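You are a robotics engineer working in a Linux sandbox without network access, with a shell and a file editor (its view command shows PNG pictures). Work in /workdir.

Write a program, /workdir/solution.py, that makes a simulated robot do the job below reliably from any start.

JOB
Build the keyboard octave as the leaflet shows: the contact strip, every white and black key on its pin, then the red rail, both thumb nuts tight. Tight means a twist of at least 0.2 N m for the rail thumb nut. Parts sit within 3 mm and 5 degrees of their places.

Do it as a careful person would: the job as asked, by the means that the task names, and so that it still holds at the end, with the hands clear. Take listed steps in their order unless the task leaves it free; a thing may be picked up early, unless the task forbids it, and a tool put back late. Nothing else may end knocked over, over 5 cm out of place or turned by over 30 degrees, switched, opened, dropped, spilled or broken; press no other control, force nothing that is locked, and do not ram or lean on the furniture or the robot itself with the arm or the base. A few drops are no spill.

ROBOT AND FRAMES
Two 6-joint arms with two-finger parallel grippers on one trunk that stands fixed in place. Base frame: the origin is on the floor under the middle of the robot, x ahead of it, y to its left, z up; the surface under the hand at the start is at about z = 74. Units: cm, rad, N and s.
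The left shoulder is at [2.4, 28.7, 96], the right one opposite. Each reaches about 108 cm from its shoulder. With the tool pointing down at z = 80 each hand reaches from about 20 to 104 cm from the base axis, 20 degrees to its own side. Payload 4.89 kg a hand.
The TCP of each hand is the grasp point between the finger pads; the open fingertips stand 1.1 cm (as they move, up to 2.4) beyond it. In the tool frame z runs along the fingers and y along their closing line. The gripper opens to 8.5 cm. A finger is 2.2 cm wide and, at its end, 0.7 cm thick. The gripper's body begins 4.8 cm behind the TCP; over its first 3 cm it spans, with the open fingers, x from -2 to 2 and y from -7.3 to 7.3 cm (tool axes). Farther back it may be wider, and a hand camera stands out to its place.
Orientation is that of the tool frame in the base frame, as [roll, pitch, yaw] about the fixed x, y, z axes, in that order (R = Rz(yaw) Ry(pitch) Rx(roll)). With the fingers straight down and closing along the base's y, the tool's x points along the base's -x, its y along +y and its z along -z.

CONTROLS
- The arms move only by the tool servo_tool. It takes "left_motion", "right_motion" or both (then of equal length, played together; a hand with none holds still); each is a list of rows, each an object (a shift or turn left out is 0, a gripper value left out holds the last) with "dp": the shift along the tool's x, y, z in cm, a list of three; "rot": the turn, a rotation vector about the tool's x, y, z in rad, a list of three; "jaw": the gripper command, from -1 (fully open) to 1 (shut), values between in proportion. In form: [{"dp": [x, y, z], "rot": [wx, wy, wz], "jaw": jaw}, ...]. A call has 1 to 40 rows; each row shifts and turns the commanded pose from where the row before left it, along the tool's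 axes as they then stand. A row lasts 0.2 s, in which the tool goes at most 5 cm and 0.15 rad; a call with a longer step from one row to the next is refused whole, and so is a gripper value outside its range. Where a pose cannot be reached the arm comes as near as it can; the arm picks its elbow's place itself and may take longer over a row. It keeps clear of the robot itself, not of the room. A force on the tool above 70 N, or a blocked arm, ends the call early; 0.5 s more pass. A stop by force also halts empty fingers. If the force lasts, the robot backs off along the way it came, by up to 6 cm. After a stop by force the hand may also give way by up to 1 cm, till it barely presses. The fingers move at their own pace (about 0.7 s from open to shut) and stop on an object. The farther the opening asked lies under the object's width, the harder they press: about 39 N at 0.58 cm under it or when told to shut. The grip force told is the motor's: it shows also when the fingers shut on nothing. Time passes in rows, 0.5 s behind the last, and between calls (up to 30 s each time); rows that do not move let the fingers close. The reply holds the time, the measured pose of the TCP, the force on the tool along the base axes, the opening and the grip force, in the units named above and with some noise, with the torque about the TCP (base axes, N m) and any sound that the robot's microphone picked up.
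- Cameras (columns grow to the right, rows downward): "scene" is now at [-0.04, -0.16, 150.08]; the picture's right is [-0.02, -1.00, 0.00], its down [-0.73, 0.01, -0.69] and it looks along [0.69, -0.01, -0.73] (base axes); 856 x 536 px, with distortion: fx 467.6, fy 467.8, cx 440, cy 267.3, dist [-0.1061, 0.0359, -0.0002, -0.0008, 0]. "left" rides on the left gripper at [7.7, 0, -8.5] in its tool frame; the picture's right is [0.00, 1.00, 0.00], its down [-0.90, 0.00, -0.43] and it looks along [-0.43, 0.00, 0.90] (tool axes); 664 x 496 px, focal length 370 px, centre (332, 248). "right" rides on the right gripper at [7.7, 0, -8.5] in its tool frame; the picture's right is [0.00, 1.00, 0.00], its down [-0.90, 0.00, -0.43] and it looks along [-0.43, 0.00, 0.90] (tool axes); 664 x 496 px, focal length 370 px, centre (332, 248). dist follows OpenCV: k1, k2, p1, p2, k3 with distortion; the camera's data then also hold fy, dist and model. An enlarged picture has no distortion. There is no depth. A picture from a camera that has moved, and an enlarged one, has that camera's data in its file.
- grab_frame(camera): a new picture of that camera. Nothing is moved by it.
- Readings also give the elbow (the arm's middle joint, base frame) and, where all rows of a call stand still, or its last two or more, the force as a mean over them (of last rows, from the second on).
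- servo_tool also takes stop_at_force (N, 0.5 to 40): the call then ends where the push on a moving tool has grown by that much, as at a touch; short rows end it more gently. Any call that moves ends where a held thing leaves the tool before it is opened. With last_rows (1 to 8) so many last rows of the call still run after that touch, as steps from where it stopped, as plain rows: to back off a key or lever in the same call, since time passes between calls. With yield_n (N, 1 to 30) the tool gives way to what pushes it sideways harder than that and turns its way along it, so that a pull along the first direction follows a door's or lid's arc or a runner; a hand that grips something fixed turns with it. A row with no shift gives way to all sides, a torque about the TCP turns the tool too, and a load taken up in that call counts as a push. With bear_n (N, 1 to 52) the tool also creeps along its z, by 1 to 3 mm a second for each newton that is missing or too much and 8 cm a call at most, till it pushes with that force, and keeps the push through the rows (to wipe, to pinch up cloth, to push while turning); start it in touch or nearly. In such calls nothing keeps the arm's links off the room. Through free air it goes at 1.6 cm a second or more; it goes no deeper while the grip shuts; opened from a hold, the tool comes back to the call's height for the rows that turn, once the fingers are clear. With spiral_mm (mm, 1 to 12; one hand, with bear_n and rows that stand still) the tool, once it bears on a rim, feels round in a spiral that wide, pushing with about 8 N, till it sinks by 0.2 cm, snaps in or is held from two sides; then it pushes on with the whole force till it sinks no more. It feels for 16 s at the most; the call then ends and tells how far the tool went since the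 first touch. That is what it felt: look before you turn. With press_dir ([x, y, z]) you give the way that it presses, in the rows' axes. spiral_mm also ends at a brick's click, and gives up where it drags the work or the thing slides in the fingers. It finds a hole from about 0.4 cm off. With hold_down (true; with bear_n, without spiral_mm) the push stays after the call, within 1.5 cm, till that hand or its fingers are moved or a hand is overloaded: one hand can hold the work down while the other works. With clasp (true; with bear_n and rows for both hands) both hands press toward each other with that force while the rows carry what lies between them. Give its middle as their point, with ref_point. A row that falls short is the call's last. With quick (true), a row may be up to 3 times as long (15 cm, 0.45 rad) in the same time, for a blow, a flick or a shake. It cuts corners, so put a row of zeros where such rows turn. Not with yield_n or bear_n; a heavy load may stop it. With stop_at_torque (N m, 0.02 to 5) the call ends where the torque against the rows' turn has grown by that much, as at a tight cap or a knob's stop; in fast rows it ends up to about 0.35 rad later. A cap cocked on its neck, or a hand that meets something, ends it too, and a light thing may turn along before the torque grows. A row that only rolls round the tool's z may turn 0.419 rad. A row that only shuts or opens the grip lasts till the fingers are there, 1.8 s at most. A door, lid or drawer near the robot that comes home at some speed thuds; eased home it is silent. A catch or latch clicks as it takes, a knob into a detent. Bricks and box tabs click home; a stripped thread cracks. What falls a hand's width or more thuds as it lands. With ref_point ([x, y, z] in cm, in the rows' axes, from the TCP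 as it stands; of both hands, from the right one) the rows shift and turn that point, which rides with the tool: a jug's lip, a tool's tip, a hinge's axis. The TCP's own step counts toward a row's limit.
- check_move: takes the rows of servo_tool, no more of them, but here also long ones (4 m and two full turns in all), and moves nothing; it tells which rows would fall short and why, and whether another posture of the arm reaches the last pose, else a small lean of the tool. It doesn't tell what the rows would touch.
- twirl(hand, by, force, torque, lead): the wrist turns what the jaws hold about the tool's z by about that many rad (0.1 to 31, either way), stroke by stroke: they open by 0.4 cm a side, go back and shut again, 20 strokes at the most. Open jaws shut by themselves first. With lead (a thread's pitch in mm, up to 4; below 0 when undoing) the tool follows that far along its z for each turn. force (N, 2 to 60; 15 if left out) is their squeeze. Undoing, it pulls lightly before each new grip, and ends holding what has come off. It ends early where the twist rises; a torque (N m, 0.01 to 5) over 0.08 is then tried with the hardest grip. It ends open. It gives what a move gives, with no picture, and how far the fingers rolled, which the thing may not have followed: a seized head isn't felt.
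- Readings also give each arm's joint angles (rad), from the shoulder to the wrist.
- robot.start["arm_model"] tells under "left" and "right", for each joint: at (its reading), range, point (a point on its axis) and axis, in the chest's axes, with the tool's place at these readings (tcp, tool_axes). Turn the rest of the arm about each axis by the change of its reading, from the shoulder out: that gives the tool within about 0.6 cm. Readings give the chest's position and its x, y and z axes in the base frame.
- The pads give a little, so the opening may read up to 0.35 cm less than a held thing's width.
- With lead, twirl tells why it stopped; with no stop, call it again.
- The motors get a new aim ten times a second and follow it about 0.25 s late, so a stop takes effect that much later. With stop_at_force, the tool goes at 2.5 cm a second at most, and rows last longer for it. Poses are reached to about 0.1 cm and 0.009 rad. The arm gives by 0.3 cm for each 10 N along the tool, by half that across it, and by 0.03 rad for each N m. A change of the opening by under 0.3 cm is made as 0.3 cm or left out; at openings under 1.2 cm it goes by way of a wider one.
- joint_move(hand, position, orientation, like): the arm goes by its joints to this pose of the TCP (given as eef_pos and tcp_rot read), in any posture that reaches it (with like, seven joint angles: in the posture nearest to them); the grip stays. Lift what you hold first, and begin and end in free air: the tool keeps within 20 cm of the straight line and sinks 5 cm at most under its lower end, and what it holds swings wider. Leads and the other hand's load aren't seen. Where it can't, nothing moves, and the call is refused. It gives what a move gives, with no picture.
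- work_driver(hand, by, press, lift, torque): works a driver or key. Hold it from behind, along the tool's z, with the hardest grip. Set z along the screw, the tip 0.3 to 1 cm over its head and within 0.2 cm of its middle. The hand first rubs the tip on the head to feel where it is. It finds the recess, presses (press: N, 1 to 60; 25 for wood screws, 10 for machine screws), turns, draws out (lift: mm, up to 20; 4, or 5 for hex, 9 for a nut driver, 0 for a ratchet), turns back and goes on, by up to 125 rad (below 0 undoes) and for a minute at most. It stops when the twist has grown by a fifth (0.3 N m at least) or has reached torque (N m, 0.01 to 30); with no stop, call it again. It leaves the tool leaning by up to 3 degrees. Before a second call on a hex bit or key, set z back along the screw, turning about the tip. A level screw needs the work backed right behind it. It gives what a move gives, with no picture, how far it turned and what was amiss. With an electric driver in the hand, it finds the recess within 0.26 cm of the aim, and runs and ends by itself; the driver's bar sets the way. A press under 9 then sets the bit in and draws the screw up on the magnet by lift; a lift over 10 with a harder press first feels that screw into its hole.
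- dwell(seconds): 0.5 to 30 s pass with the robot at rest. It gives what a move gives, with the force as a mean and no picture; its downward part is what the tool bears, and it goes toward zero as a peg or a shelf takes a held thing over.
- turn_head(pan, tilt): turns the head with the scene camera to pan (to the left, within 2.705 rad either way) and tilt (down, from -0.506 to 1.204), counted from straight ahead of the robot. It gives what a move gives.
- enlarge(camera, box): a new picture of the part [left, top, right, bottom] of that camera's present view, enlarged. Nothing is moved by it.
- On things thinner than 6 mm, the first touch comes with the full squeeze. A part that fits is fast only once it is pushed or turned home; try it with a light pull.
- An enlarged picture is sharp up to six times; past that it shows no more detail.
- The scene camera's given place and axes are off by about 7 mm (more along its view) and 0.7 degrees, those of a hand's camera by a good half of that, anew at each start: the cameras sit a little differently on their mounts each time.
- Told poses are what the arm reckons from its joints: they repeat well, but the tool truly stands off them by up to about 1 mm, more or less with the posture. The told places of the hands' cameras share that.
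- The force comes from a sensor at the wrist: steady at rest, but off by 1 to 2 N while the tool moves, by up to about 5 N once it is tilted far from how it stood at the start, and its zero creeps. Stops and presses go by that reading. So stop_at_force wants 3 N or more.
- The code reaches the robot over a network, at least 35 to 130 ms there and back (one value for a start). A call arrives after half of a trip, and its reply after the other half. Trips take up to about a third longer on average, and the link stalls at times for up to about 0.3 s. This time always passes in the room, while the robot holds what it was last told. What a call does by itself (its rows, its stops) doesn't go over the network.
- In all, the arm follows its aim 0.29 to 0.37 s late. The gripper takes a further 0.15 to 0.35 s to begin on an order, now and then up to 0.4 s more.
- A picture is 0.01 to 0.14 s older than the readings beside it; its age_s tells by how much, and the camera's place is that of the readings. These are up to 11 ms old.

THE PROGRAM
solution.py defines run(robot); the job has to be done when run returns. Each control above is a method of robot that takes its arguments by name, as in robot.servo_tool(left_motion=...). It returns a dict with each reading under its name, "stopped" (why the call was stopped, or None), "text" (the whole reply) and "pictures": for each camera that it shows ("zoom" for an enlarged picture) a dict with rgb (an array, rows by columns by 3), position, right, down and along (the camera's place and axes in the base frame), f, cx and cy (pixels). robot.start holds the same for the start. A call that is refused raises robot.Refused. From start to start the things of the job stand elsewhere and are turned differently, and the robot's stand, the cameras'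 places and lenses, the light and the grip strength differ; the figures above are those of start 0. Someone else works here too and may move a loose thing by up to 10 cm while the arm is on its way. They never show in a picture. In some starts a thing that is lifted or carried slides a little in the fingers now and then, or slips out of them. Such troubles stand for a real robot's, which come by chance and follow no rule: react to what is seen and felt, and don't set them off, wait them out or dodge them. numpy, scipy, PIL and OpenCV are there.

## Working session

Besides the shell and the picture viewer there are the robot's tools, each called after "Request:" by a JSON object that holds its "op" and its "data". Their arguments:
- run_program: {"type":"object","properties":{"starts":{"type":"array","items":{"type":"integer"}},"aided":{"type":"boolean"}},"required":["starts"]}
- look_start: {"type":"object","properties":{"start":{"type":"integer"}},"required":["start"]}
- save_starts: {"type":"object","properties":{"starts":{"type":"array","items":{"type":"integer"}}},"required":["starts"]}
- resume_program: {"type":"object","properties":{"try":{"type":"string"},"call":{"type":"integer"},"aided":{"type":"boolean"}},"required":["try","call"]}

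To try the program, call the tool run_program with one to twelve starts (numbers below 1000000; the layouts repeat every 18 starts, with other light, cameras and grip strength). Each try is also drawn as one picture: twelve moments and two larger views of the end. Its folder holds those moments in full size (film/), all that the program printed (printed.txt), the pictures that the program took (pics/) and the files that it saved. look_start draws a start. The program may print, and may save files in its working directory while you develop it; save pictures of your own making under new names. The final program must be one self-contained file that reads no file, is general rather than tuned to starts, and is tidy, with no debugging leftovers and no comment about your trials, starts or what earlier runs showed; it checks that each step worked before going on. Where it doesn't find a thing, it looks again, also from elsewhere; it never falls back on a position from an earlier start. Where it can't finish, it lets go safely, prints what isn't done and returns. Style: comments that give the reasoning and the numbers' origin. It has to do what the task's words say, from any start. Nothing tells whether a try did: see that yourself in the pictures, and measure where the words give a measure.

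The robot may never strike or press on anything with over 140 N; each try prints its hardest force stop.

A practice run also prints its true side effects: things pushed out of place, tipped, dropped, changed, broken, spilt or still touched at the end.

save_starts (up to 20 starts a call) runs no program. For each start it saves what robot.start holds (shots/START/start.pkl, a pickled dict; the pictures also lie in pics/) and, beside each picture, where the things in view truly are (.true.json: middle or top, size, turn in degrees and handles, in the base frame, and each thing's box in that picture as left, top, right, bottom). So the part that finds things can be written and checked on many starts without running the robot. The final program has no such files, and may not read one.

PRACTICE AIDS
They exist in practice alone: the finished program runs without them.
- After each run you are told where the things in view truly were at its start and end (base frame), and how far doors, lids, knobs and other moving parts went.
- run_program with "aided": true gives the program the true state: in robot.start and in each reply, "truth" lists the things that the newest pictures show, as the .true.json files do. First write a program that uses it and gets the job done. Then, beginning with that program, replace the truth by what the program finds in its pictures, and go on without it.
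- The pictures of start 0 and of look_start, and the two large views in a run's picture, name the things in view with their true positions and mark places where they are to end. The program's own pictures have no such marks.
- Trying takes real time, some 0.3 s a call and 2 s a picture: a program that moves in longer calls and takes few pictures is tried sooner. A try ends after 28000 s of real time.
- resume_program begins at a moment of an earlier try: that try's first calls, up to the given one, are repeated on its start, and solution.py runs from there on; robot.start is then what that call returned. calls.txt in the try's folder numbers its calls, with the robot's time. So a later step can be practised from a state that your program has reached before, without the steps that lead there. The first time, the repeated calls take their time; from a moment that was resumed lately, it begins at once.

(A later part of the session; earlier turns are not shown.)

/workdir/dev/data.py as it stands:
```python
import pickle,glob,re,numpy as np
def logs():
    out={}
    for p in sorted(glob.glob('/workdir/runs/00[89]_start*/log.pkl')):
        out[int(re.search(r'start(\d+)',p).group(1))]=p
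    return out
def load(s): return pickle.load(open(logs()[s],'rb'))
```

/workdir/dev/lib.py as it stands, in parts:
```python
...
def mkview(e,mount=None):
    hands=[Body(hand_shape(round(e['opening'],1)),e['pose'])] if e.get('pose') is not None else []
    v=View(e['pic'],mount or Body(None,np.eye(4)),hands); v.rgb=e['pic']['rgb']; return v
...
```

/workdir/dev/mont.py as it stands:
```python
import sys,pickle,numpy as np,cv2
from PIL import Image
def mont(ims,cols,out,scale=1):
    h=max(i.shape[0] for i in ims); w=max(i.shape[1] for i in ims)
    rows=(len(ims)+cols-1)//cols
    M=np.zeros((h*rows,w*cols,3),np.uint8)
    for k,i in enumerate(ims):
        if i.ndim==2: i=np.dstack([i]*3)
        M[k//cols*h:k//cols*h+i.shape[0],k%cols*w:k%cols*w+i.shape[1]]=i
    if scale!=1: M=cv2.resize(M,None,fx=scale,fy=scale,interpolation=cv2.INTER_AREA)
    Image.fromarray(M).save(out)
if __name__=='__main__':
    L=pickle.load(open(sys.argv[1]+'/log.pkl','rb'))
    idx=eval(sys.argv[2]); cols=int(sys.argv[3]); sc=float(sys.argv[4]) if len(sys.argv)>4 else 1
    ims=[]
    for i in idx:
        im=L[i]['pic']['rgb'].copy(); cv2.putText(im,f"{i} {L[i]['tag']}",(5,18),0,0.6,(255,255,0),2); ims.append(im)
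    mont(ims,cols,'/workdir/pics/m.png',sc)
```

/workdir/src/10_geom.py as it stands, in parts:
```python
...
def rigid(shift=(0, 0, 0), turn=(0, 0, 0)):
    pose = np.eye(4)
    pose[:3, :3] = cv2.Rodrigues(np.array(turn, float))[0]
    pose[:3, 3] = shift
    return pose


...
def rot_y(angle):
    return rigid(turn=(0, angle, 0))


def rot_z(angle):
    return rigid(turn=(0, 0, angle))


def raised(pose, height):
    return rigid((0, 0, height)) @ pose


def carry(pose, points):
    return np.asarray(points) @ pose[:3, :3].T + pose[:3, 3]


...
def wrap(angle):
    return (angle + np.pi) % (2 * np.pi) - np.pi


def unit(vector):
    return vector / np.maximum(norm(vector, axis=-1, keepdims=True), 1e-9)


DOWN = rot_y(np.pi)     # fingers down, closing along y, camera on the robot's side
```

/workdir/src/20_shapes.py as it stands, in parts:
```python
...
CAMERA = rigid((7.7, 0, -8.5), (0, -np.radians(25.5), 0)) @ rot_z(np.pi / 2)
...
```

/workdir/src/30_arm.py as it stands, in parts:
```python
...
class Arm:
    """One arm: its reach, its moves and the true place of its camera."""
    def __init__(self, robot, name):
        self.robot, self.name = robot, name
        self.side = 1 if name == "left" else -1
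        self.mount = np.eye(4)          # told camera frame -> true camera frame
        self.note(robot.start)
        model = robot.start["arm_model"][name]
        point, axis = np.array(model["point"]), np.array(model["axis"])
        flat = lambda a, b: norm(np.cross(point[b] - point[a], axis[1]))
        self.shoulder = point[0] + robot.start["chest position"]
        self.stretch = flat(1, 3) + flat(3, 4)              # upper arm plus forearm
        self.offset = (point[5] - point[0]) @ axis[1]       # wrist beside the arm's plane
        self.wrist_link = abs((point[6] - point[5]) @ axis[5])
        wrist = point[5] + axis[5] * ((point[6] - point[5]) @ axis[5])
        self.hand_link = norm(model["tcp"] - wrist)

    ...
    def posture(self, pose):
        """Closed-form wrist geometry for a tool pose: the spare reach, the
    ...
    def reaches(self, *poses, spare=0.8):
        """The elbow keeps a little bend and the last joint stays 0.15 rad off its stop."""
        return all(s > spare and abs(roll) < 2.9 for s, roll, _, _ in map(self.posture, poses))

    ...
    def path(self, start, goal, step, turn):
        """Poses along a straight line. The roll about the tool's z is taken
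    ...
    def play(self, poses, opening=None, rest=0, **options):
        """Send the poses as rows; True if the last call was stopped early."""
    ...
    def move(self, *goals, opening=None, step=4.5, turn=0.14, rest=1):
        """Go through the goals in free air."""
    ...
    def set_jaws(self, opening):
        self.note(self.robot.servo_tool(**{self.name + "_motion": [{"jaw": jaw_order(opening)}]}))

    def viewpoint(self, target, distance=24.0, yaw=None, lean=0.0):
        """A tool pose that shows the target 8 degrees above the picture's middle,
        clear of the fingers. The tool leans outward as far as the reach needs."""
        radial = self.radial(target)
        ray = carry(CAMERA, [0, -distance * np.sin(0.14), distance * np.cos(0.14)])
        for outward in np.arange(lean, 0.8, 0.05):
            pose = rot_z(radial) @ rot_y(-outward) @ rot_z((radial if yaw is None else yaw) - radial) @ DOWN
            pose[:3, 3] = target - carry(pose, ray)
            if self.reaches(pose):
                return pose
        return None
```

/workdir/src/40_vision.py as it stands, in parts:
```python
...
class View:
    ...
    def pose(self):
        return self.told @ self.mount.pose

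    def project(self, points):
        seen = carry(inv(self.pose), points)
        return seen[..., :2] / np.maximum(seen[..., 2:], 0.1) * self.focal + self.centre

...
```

View /workdir/pics/m.png

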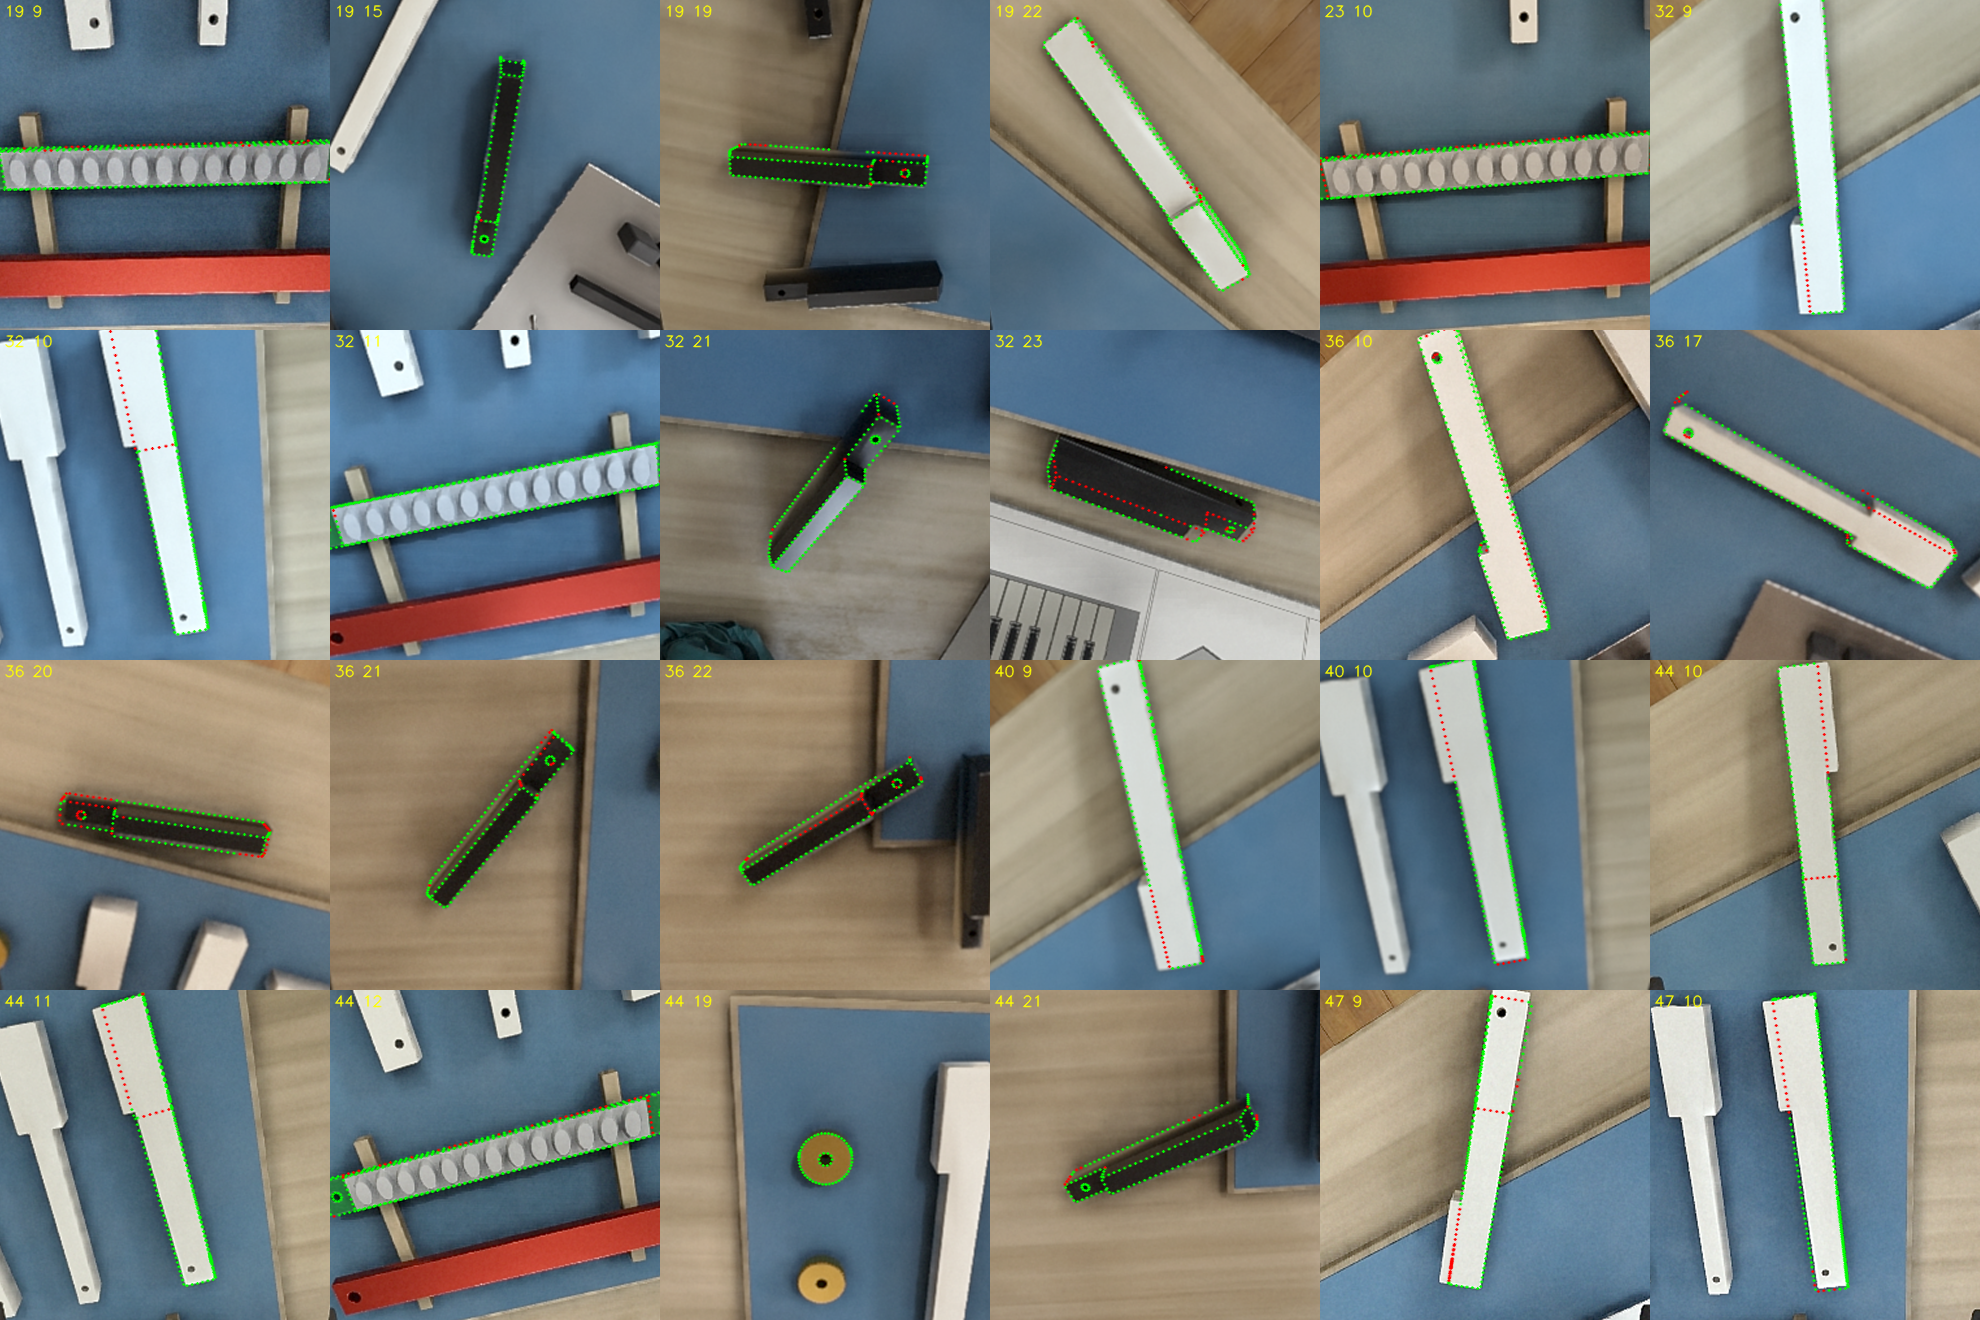

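```bash
cd /workdir && cat > dev/t_x.py <<'EOF'
exec(open('/workdir/dev/lib.py').read())
ims=[]
for s,idx in ((19,(3,22)),(66,(3,9)),(79,(3,9)),(47,(2,23)),(75,(2,22))):
    L=load(s)
    for i in idx:
        e=L[i]; v=mkview(e); T=[t for t in e['truth'] if t['tilt']==90]
        c=min([v.project(np.array(t['centre'])) for t in T],key=lambda u:norm(u-[332,200])).astype(int)
        im=np.pad(v.rgb,((130,130),(130,130),(0,0)))[c[1]:c[1]+260,c[0]:c[0]+260]; ims.append(cv2.resize(im,None,fx=1.5,fy=1.5,interpolation=cv2.INTER_CUBIC))
mont(ims,5,'/workdir/pics/m.png')
EOF
python3 dev/t_x.py
```

```text
(no output)
```

View /workdir/pics/m.png

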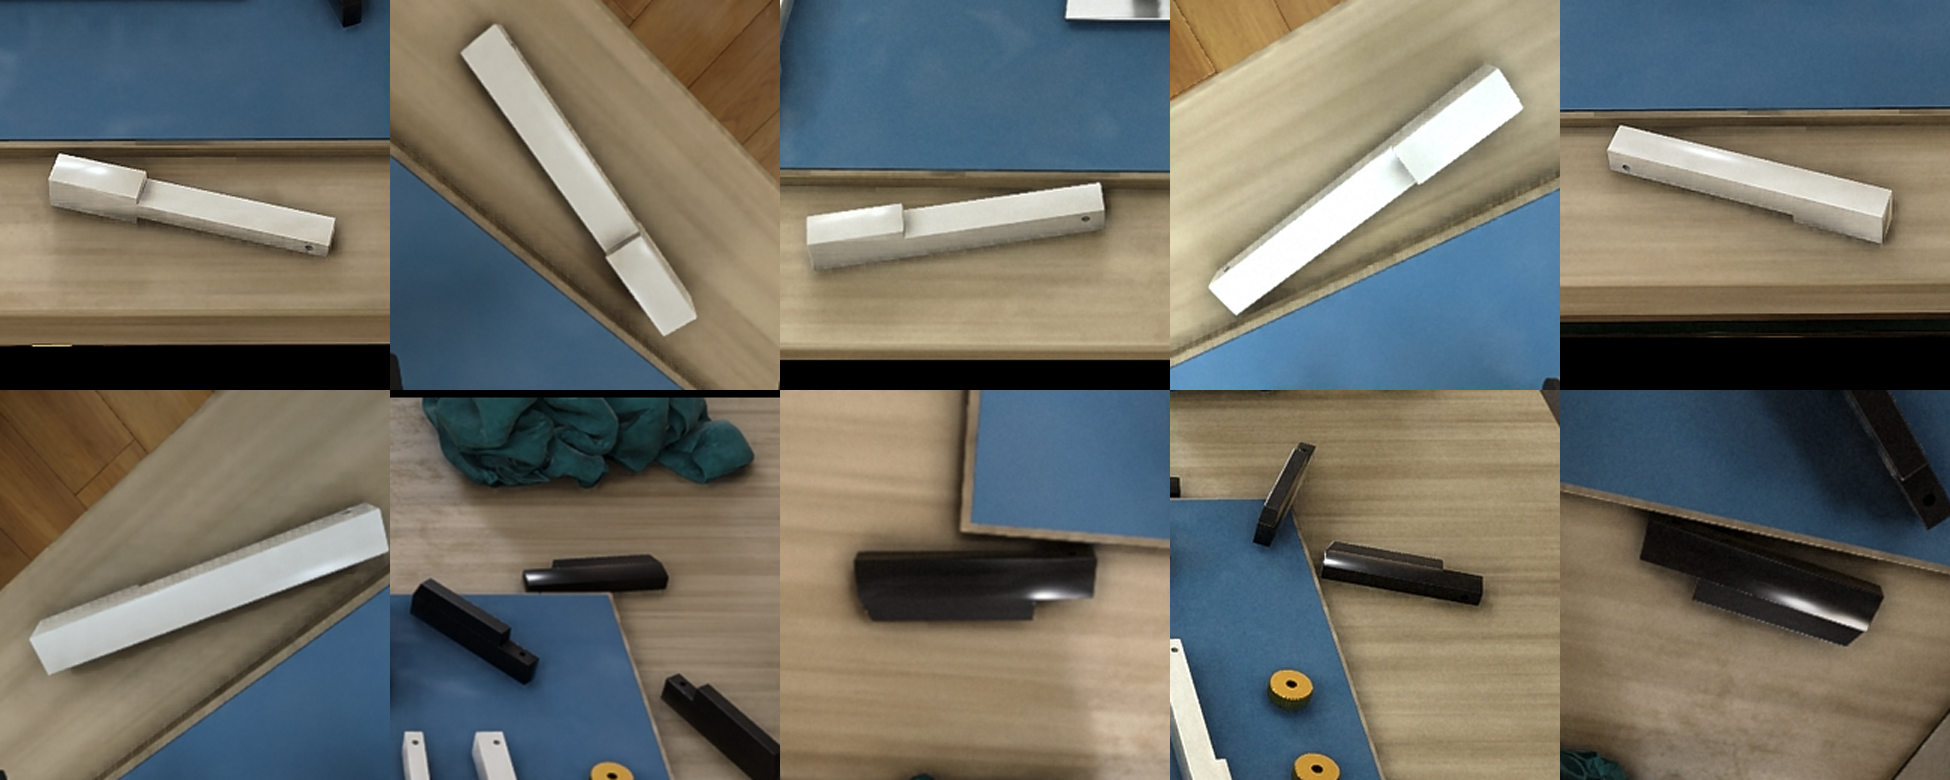

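```bash
cd /workdir && cut -c1-170 runs/007_start2/calls.txt | tail -22; cut -c1-260 runs/007_start2/printed.txt | tail -22; cat dev/ex3.py
```

```text
13 24.6 s servo_tool
14 24.6 s grab_frame
15 27.8 s servo_tool
16 29.1 s servo_tool
17 30.3 s servo_tool
18 30.4 s grab_frame
19 33.9 s servo_tool
20 35.9 s servo_tool
21 36.9 s dwell
22 39.0 s servo_tool
23 40.5 s servo_tool
24 43.5 s servo_tool
25 44.6 s dwell
26 45.5 s servo_tool
27 45.6 s grab_frame
28 48.0 s servo_tool
29 48.1 s enlarge
30 66.6 s twirl
31 66.7 s grab_frame
32 120.7 s twirl
33 120.8 s grab_frame
34 120.8 s enlarge
right_finger_force: 0.1
right_joint angles: [0.267, 1.173, 0.0, 0.545, 1.721, 1.574, 0.267]
right_elbow: [43.6, -31.01, 112.5]
chest position: [0.0, -0.0, 95.99]
chest axes: [[1.0, 0.0, 0.0], [0.0, 1.0, 0.0], [0.0, 0.0, 1.0]]
head pan, tilt: [0.045, 0.824]
fingers rolled: 3.142
strokes: 3
tw t 66.6 real 163 [87.4 -6.  82.5] [-3.138e+00  3.000e-03  3.140e+00] F [0.5, -0.1, 0.0] T [0.03, 0.06, 0.0] w 3.88 0.1
[{'name': 'rail thumb nut', 'centre': [87.5, -6.0, 80.6], 'size': [2.6, 2.6, 1.3], 'yaw': 91.0, 'tilt': 0, 'foot_top_z': [80.0, 81.3]}]
None clock: 120.7
left_eef_pos: [59.99, 34.9, 99.98]
left_tcp_rot: [3.138, 0.0, -3.14]
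left_force: [0.0, 0.6, -0.2]
left_mean force: [0.13, 0.4, -0.19]
left_ft_torque: [-0.07, 0.0, 0.01]
left_grip_width: 3.23
left_finger_force: 0.1
left_joint angles: [-0.117, 0.145, 0.0, 1.787, 1.932, 1.574, -0.115]
left
tw t 120.7 real 338 [87.44 -6.   82.28] [-3.131e+00  2.000e-03 -3.134e+00] F [0.8, -0.2, -0.9] T [0.03, 0.11, -0.01] w 3.88 0.0
[{'name': 'rail thumb nut', 'centre': [87.5, -6.0, 80.4], 'size': [2.6, 2.6, 1.3], 'yaw': 91.0, 'tilt': 0, 'foot_top_z': [79.8, 81.1]}]
import time
def run(robot):
    b=Bot(robot); t0=time.time()
    def show(tag,h,aim=None):
        p,R=b.pose(h); l=b.last
        print(tag,'t',l['clock'],'real',round(time.time()-t0),p if aim is None else (p-aim).round(2),Rot.from_matrix(R).as_euler('xyz').round(3),'F',l[h+'_force'],'T',l[h+'_ft_torque'],'w',l[h+'_grip_width'],l[h+'_finger_force'])
    # finger profile
    b.go('left',([55,8,100],Rz(1.571)@DOWN),jaw=1-2*1.5/8.5)
    b.go('right',look_pose([55,8,100],26,1.571,1.5),jaw=-1); b.upd(robot.dwell(seconds=.5))
    b.snap('right','prof'); zoom_at(b,'right','profz',[55,8,100],4)
    b.go('right',([60,-30,100],DOWN))
    # rail
    R=Rz(1.571)@DOWN
    b.go('left',([91,30.67,84],R),jaw=1-2*3.6/8.5); b.upd(robot.dwell(seconds=.5))
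    b.go('left',([91,30.67,78.5],R),step=1); b.jaw('left',0); show('rail','left')
    b.go('left',([91,30.67,86],R),([87.45,5.17,86],R),([87.45,5.17,83.7],R)); b.upd(robot.dwell(seconds=.5))
    b.go('left',([87.45,5.17,83.7],R)); show('above','left')
    b.snap('left','railheld')
    b.go('left',([87.45,5.17,80.3],R),step=.3,stop_at_force=8); show('down','left')
    b.jaw('left',3.2); b.go('left',([86,5.17,90],R)); r=b.upd(robot.grab_frame(camera='scene'))
    print([t for t in r['truth'] if 'rail' in t['name']])
    b.go('left',([60,35,100],DOWN))
    # nut
    b.go('right',([76,-30.5,84],DOWN),jaw=1-2*4/8.5); b.upd(robot.dwell(seconds=.5))
    b.go('right',([76,-30.5,77.7],DOWN),step=1); b.jaw('right',0); show('nut','right')
    b.go('right',([76,-30.5,87],DOWN),([87.45,-6,87],DOWN),([87.45,-6,84],DOWN)); b.upd(robot.dwell(seconds=.5))
    b.go('right',([87.45,-6,84],DOWN)); show('above','right')
    b.snap('right','nutheld')
    r=b.go('right',([87.45,-6,81.5],DOWN),step=.2,stop_at_force=5); show('down','right'); print(r['text'].split('\n')[-3:])
    b.snap('scene','nuton',[460,170,520,210])
    r=b.upd(robot.twirl(hand='right',by=3.14,lead=1.0)); print(r['text']); show('tw','right')
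    r=b.upd(robot.grab_frame(camera='scene')); print([t for t in r['truth'] if 'nut' in t['name']])
    r=b.upd(robot.twirl(hand='right',by=12.56,lead=1.0,torque=.3)); print(r['stopped'],r['text'][:300]); show('tw','right')
    r=b.upd(robot.grab_frame(camera='scene')); print([t for t in r['truth'] if 'nut' in t['name']])
    b.snap('scene','nuton',[460,170,520,210])
    b.save()
```

```bash
cd /workdir && python3 - <<'EOF'
import pickle,numpy as np
s=pickle.load(open('shots/2/start.pkl','rb'))
def cl(o): 
    if isinstance(o,dict): return {k:cl(v) for k,v in o.items()}
    return np.array(o).tolist()
open('dev/model.py','w').write('ARM_MODEL='+repr(cl(s['arm_model']))+'\n')
EOF
cat > dev/ex4.py <<'EOF'
def run(robot):
    robot.start.setdefault('arm_model',ARM_MODEL)
    a=Arm(robot,'right'); P=np.array([87.45,-6.0]); z=a.pose[2,3]
    def show(tag,look=False):
        r=a.reply; s=''
        if look:
            T=robot.grab_frame(camera='right')['truth']; s=[(t['name'][:9],t['centre'],t['yaw']) for t in T if ('nut' in t['name'] and t['centre'][0]>80) or 'chassis' in t['name']]
        print(tag,r['clock'],a.pose[:3,3].round(2),round(a.posture(a.pose)[1],3),'F',r['right_force'],'T',r['right_ft_torque'],'w',a.opening,r['right_finger_force'],r['stopped'],[l for l in r['text'].split('\n') if 'sound' in l or 'heard' in l],s)
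    def at(roll,z):
        T=rigid((*P,z))@DOWN; return T@rot_z(roll-a.posture(T)[1])
    show('start',True)
    a.play(a.path(a.pose,at(2.6,z-.05),1,.3),rest=1); show('first',True); z=a.pose[2,3]
    for k in range(12):
        a.set_jaws(3.5); a.move(at(-2.6,z),turn=.4,rest=0); a.set_jaws(2.42); show('grip')
        st=a.play(a.path(a.pose,at(2.6,z-.083),1,.3),rest=1,stop_at_torque=.1); z-=.083; show('stroke',True)
        if st: break
    a.set_jaws(3.5); a.move(at(-2.0,a.pose[2,3]),turn=.4,rest=0); a.set_jaws(0); show('grip')
    for k in range(16):
        a.play([a.pose@rot_z(.03 if k<10 else .08)],rest=2); show('inch',k%5==4)
    a.set_jaws(3.5); show('end',True)
EOF
cat src/10_geom.py src/20_shapes.py src/30_arm.py dev/model.py dev/ex4.py > solution.py
```

```text
(no output)
```

Request:
{"op": "resume_program", "data": {"try": "runs/007_start2", "call": 29, "aided": true}}

```text
start 2: the program ran to its end; ended at 158 s after 62 calls; force stops 0; side effects: none; picture: runs/010_start2/film.png
truly, at the start (base frame, cm): contact strip middle [85.0, 29.5, 76.6], turned -90.0 degrees; red hinge rail middle [91.0, 29.5, 76.5], turned -90.0 degrees; right notched white key middle [72.0, 37.5, 76.0], turned -87.0 degrees; twice notched white key middle [59.2, -3.5, 75.7], turned 113.0 degrees; left notched white key middle [75.9, 46.8, 74.9], turned 91.0 degrees; right notched white key middle [72.0, -24.0, 76.0], turned -88.0 degrees; twice notched white key middle [72.0, 32.0, 76.0], turned -92.0 degrees; twice notched white key middle [72.0, -13.0, 76.0], turned -87.0 degrees; left notched white key middle [72.0, 26.5, 76.0], turned -88.0 degrees; loose black key middle [89.4, -17.1, 76.5], turned 61.0 degrees; loose black key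 middle [94.6, -3.4, 76.5], turned -47.0 degrees; loose black key middle [86.9, -27.6, 76.5], turned -32.0 degrees; loose black key middle [90.3, -38.6, 74.6], turned -24.0 degrees; loose black key middle [77.4, -40.0, 75.4], turned 70.0 degrees; rail thumb nut middle [69.0, -30.5, 75.7], turned -90.0 degrees; rail thumb nut middle [76.0, -30.5, 75.7], turned -90.0 degrees
truly, at the end (base frame, cm): contact strip middle [85.0, 29.5, 76.6], turned -90.0 degrees; red hinge rail middle [87.5, 4.0, 79.0], turned -90.0 degrees; right notched white key middle [72.0, 37.5, 76.0], turned -87.0 degrees; twice notched white key middle [59.2, -3.5, 75.7], turned 113.0 degrees; left notched white key middle [75.9, 46.8, 74.9], turned 91.0 degrees; twice notched white key middle [72.0, 32.0, 76.0], turned -92.0 degrees; twice notched white key middle [72.0, -13.0, 76.0], turned -87.0 degrees; left notched white key middle [72.0, 26.5, 76.0], turned -88.0 degrees; loose black key middle [89.4, -17.1, 76.5], turned 61.0 degrees; loose black key middle [94.6, -3.4, 76.5], turned -47.0 degrees; loose black key middle [86.9, -27.6, 76.5], turned -32.0 degrees; rail thumb nut middle [87.5, -6.0, 80.1], turned -109.0 degrees; keyboard chassis middle [81.0, 4.0, 77.9], turned -90.0 degrees; keyboard parts board middle [79.0, 4.0, 75.0], turned -90.0 degrees; keyboard octave leaflet middle [112.4, 8.9, 87.3], turned -96.0 degrees; teal t-shirt middle [119.2, -34.7, 78.4], its own corners (two of the hem, then the upper outer ends) [[109.8, -35.5, 74.3], [120.2, -32.9, 74.2], [111.1, -47.6, 75.2], [112.3, -28.8, 74.1]], the middle of its top edge [130.2, -37.9, 74.5], 12% lying open
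.07, 0.01] w 2.58 18.2 None [] 
stroke 118.8 [87.43 -6.02 82.02] 2.606 F [0.1, 0.0, -0.7] T [0.01, 0.03, 0.01] w 2.58 17.7 None [] [('rail thum', [87.5, -6.0, 80.2], -178.0)]
grip 124.9 [87.47 -6.01 82.04] -2.599 F [0.5, -1.5, -0.1] T [0.12, 0.1, -0.02] w 2.48 1.3 None [] 
stroke 130.4 [87.42 -6.02 82.05] 2.495 F [0.0, -0.4, -1.0] T [0.02, 0.03, -0.1] w 2.55 17.4 stopped in row 19 (right hand): the torque grew by the amount asked; the commanded pose is now the measured one [] [('rail thum', [87.5, -6.0, 80.1], -89.0)]
grip 136.1 [87.43 -6.   82.08] -2.005 F [0.9, -0.2, -0.7] T [-0.2, 0.23, -0.03] w 2.55 36.8 None [] 
inch 137.4 [87.42 -6.   82.08] -1.98 F [1.5, 0.1, -0.9] T [-0.08, 0.22, 0.1] w 2.55 36.8 None [] 
inch 138.7 [87.42 -6.   82.08] -1.948 F [-0.1, -0.7, 0.1] T [0.1, 0.14, 0.06] w 2.55 36.8 None [] 
inch 139.9 [87.42 -6.   82.08] -1.922 F [0.7, -0.3, -0.5] T [-0.06, 0.21, 0.04] w 2.55 36.7 None [] 
inch 141.2 [87.42 -6.   82.08] -1.892 F [-0.5, -0.1, 0.0] T [-0.05, 0.12, 0.06] w 2.52 36.2 None [] 
inch 142.5 [87.42 -6.   82.08] -1.857 F [-0.3, -0.3, -0.2] T [0.09, 0.0, -0.01] w 2.52 37.2 None [] [('rail thum', [87.5, -6.0, 80.1], -89.0)]
inch 143.8 [87.42 -6.   82.08] -1.829 F [1.0, 0.6, -0.6] T [-0.17, 0.16, -0.05] w 2.48 36.7 None [] 
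inch 145.1 [87.43 -6.   82.08] -1.796 F [-0.3, -0.5, -0.3] T [0.13, -0.09, -0.09] w 2.48 37.3 None [] 
inch 146.4 [87.43 -6.   82.08] -1.766 F [0.9, 0.0, -0.8] T [-0.01, 0.04, -0.09] w 2.45 36.9 None [] 
inch 147.7 [87.42 -5.99 82.08] -1.743 F [0.3, 0.3, -1.0] T [0.01, 0.02, 0.09] w 2.41 37.3 None [] 
inch 148.9 [87.42 -5.98 82.08] -1.708 F [0.0, -0.1, -0.2] T [-0.02, 0.13, 0.13] w 2.41 36.6 None [] [('rail thum', [87.5, -6.0, 80.1], -90.0)]
inch 150.3 [87.42 -5.98 82.08] -1.628 F [-0.2, -0.1, -1.0] T [-0.01, 0.15, 0.16] w 2.41 36.7 None [] 
inch 151.6 [87.42 -5.98 82.08] -1.551 F [-0.1, -0.2, 0.6] T [-0.03, 0.1, 0.29] w 2.41 36.4 None [] 
inch 152.9 [87.42 -5.97 82.08] -1.476 F [0.6, 0.5, -0.5] T [0.07, 0.15, 0.31] w 2.41 37.2 None [] 
inch 154.1 [87.43 -5.96 82.08] -1.396 F [-0.8, -0.5, 0.5] T [0.03, -0.08, 0.38] w 2.45 36.4 None [] 
inch 155.4 [87.43 -5.99 82.07] -1.319 F [1.9, 2.5, -1.5] T [0.16, 0.05, 0.4] w 2.45 37.1 None [] [('rail thum', [87.5, -6.0, 80.1], -109.0)]
inch 156.8 [87.43 -6.02 82.07] -1.238 F [-1.2, -1.2, -0.6] T [-0.06, 0.1, 0.42] w 2.48 37.0 None [] 
end 158.1 [87.43 -6.02 82.08] -1.228 F [0.5, -0.2, -1.7] T [0.03, 0.07, -0.01] w 3.47 0.0 None [] [('rail thum', [87.5, -6.0, 80.1], -109.0)]
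```

```bash
cd /workdir && cut -c1-210 runs/010_start2/printed.txt | head -16
```

```text
start 48.1 [87.47 -5.99 82.59] 0.27 F [0.4, -0.1, -0.1] T [0.01, 0.05, 0.02] w 2.58 36.5 None [] [('rail thum', [87.5, -6.0, 80.7], -90.0)]
first 50.7 [87.41 -6.06 82.56] 2.6 F [-1.4, -4.0, -0.5] T [0.08, -0.08, 0.03] w 2.58 37.1 None [] [('rail thum', [87.5, -6.0, 80.7], 136.0)]
grip 56.5 [87.45 -6.   82.51] -2.602 F [0.5, -1.3, -0.7] T [-0.03, 0.13, 0.0] w 2.48 1.9 None [] 
stroke 61.8 [87.43 -6.03 82.45] 2.599 F [0.4, 0.0, -0.6] T [-0.03, 0.04, -0.01] w 2.45 2.0 None [] [('rail thum', [87.5, -6.0, 80.6], -153.0)]
grip 68.5 [87.48 -6.02 82.51] -2.596 F [0.2, -0.5, -0.7] T [0.06, 0.02, -0.01] w 2.58 17.8 None [] 
stroke 73.0 [87.46 -5.98 82.42] 2.604 F [1.1, -0.2, 2.4] T [0.0, 0.05, 0.03] w 2.58 17.5 None [] [('rail thum', [87.5, -6.0, 80.5], -90.0)]
grip 78.9 [87.43 -6.02 82.43] -2.595 F [-0.3, -2.8, -0.5] T [0.07, 0.04, -0.02] w 2.48 1.9 None [] 
stroke 83.8 [87.43 -6.01 82.3 ] 2.597 F [0.5, -0.2, 1.1] T [0.01, 0.09, 0.0] w 2.52 2.9 None [] [('rail thum', [87.5, -6.0, 80.4], -13.0)]
grip 89.9 [87.44 -6.02 82.24] -2.601 F [0.3, -0.7, -0.7] T [0.07, 0.04, -0.01] w 2.58 18.1 None [] 
stroke 95.6 [87.44 -6.   82.19] 2.603 F [0.0, 0.2, -1.9] T [-0.01, 0.01, -0.03] w 2.58 17.9 None [] [('rail thum', [87.5, -6.0, 80.3], 50.0)]
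grip 102.4 [87.44 -6.01 82.26] -2.598 F [0.0, -1.0, -1.1] T [0.01, 0.04, -0.01] w 2.45 0.1 None [] 
stroke 107.7 [87.43 -6.   82.11] 2.599 F [0.2, -0.2, -0.4] T [0.06, 0.0, -0.02] w 2.48 1.9 None [] [('rail thum', [87.5, -6.0, 80.3], 120.0)]
grip 113.8 [87.44 -6.02 82.09] -2.603 F [0.5, -0.3, -0.9] T [0.01, 0.07, 0.01] w 2.58 18.2 None [] 
stroke 118.8 [87.43 -6.02 82.02] 2.606 F [0.1, 0.0, -0.7] T [0.01, 0.03, 0.01] w 2.58 17.7 None [] [('rail thum', [87.5, -6.0, 80.2], -178.0)]
grip 124.9 [87.47 -6.01 82.04] -2.599 F [0.5, -1.5, -0.1] T [0.12, 0.1, -0.02] w 2.48 1.3 None [] 
stroke 130.4 [87.42 -6.02 82.05] 2.495 F [0.0, -0.4, -1.0] T [0.02, 0.03, -0.1] w 2.55 17.4 stopped in row 19 (right hand): the torque grew by the amount asked; the commanded pose is now the measured one [] [('
```

```bash
cd /workdir && python3 - <<'EOF'
s=open('src/30_arm.py').read()
a=s.index("    def viewpoint(")
s=s[:a]+'''    def viewpoint(self, target, distance=24.0, yaw=None, aside=0.0, lean=0.0):
        """A tool pose that shows the target 11 degrees above the picture's middle,
        clear of the fingers, and by the angle aside to its right. The tool leans
        outward as far as the reach needs; None if that is not enough."""
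        radial = self.radial(target)
        ray = carry(CAMERA, distance * unit(np.array([np.tan(aside), -0.2, 1])))
        for outward in np.arange(lean, 0.8, 0.05):
            pose = rot_z(radial) @ rot_y(-outward) @ rot_z(0 if yaw is None else yaw - radial) @ DOWN
            pose[:3, 3] = target - carry(pose, ray)
            if self.reaches(pose):
                return pose
        return None

'''
open('src/30_arm.py','w').write(s)
EOF
cat > dev/collect2.py <<'EOF'
import pickle,time
def run(robot):
    log=[]
    arms={n:Arm(robot,n) for n in ('left','right')}
    def snap(cam,tag,box=None,t=None):
        r=robot.grab_frame(camera=cam) if box is None else robot.enlarge(camera=cam,box=box)
        a=arms.get(cam)
        log.append(dict(tag=tag,hand=cam,pic=r['pictures'][cam if box is None else 'zoom'],pose=a.pose if a else None,opening=a.opening if a else None,truth=r['truth'],t=t))
        return r
    park={n:rigid((46,42*a.side,100))@DOWN for n,a in arms.items()}
    for n,a in arms.items(): a.move(park[n],rest=0)
    robot.turn_head(pan=0,tilt=0.76)
    r=snap('scene','scene'); p=r['pictures']['scene']; truth=r['truth']
    def box(y0,y1):
        P=np.array([(x,y,z) for x in (50,112) for y in (y0,y1) for z in (74,80)])-p['position']
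        d=P@p['along'];u=p['cx']+p['f']*(P@p['right'])/d;v=p['cy']+p['f']*(P@p['down'])/d
        return [int(max(0,u.min())),int(max(0,v.min())),int(min(856,u.max())),int(min(536,v.max()))]
    snap('scene','all',box(-58,58))
    for y in (-30,0,30): snap('scene','tile',box(y-28,y+28))
    strip=[t for t in truth if 'strip' in t['name']][0]
    C=np.array(strip['centre'])+[-4,-25.5,0]
    try:
      for n,a in arms.items():
        for yaw,aside,lean in ((0,.35,0),(0,-.35,0),(-a.side*1.1,0,0),(a.side*.5,0,.4)):
            T=a.viewpoint(C,29,yaw,aside,lean); a.move(T); snap(n,'calib')
        mine=[t for t in truth if (t['centre'][1]>C[1])==(n=='left') and 'keyboard' not in t['name'] and 'shirt' not in t['name']]
        sel=[t for t in mine if 'black' in t['name'] or ('white' in t['name'] and abs(t['centre'][0]-(C[0]-9))>.3)]
        sel+=[t for t in mine if 'white' in t['name'] and abs(t['centre'][0]-(C[0]-9))<.3][:1]
        while sel:
            t=min(sel,key=lambda t:norm(t['centre']-a.pose[:3,3])); sel.remove(t); c=np.array(t['centre'])
            h=np.radians(t['yaw']+90); s=t['size']
            if t['tilt']==90:
                h={19:-103,66:-79,79:71,32:85,47:100,75:-106 if c[1]<-30 else 83,51:-88}[START[round(C[0]),round(C[1]),round(t['centre'][1])]]*np.pi/180
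            yaw=a.radial(c)+wrap(2*(h-a.radial(c)))/2
            for aside in (-.42,.42):
                T=a.viewpoint(c,24,yaw,aside)
                if T is not None: a.move(T); snap(n,'pair '+t['name'],t=t)
        a.move(raised(a.pose,2),park[n],rest=0) if n=='left' else None
    except Trouble as e: print(e)
    pickle.dump(log,open('log.pkl','wb'))
EOF
python3 - <<'EOF'
import sys; sys.path.insert(0,'/workdir/dev')
from data import *
S={}
for s in (19,66,79,32,47,75,51):
    T=load(s)[0]['truth']; c=[t for t in T if 'strip' in t['name']][0]['centre']
    for t in T:
        if t['tilt']==90:
            for d in (-1,0,1): S[round(c[0]-4),round(c[1]-25.5),round(t['centre'][1])+d]=s
open('/workdir/dev/tmp.py','w').write('START='+repr(S)+'\n')
EOF
cat src/10_geom.py src/20_shapes.py src/30_arm.py dev/tmp.py dev/collect2.py > solution.py
```

```text
(no output)
```

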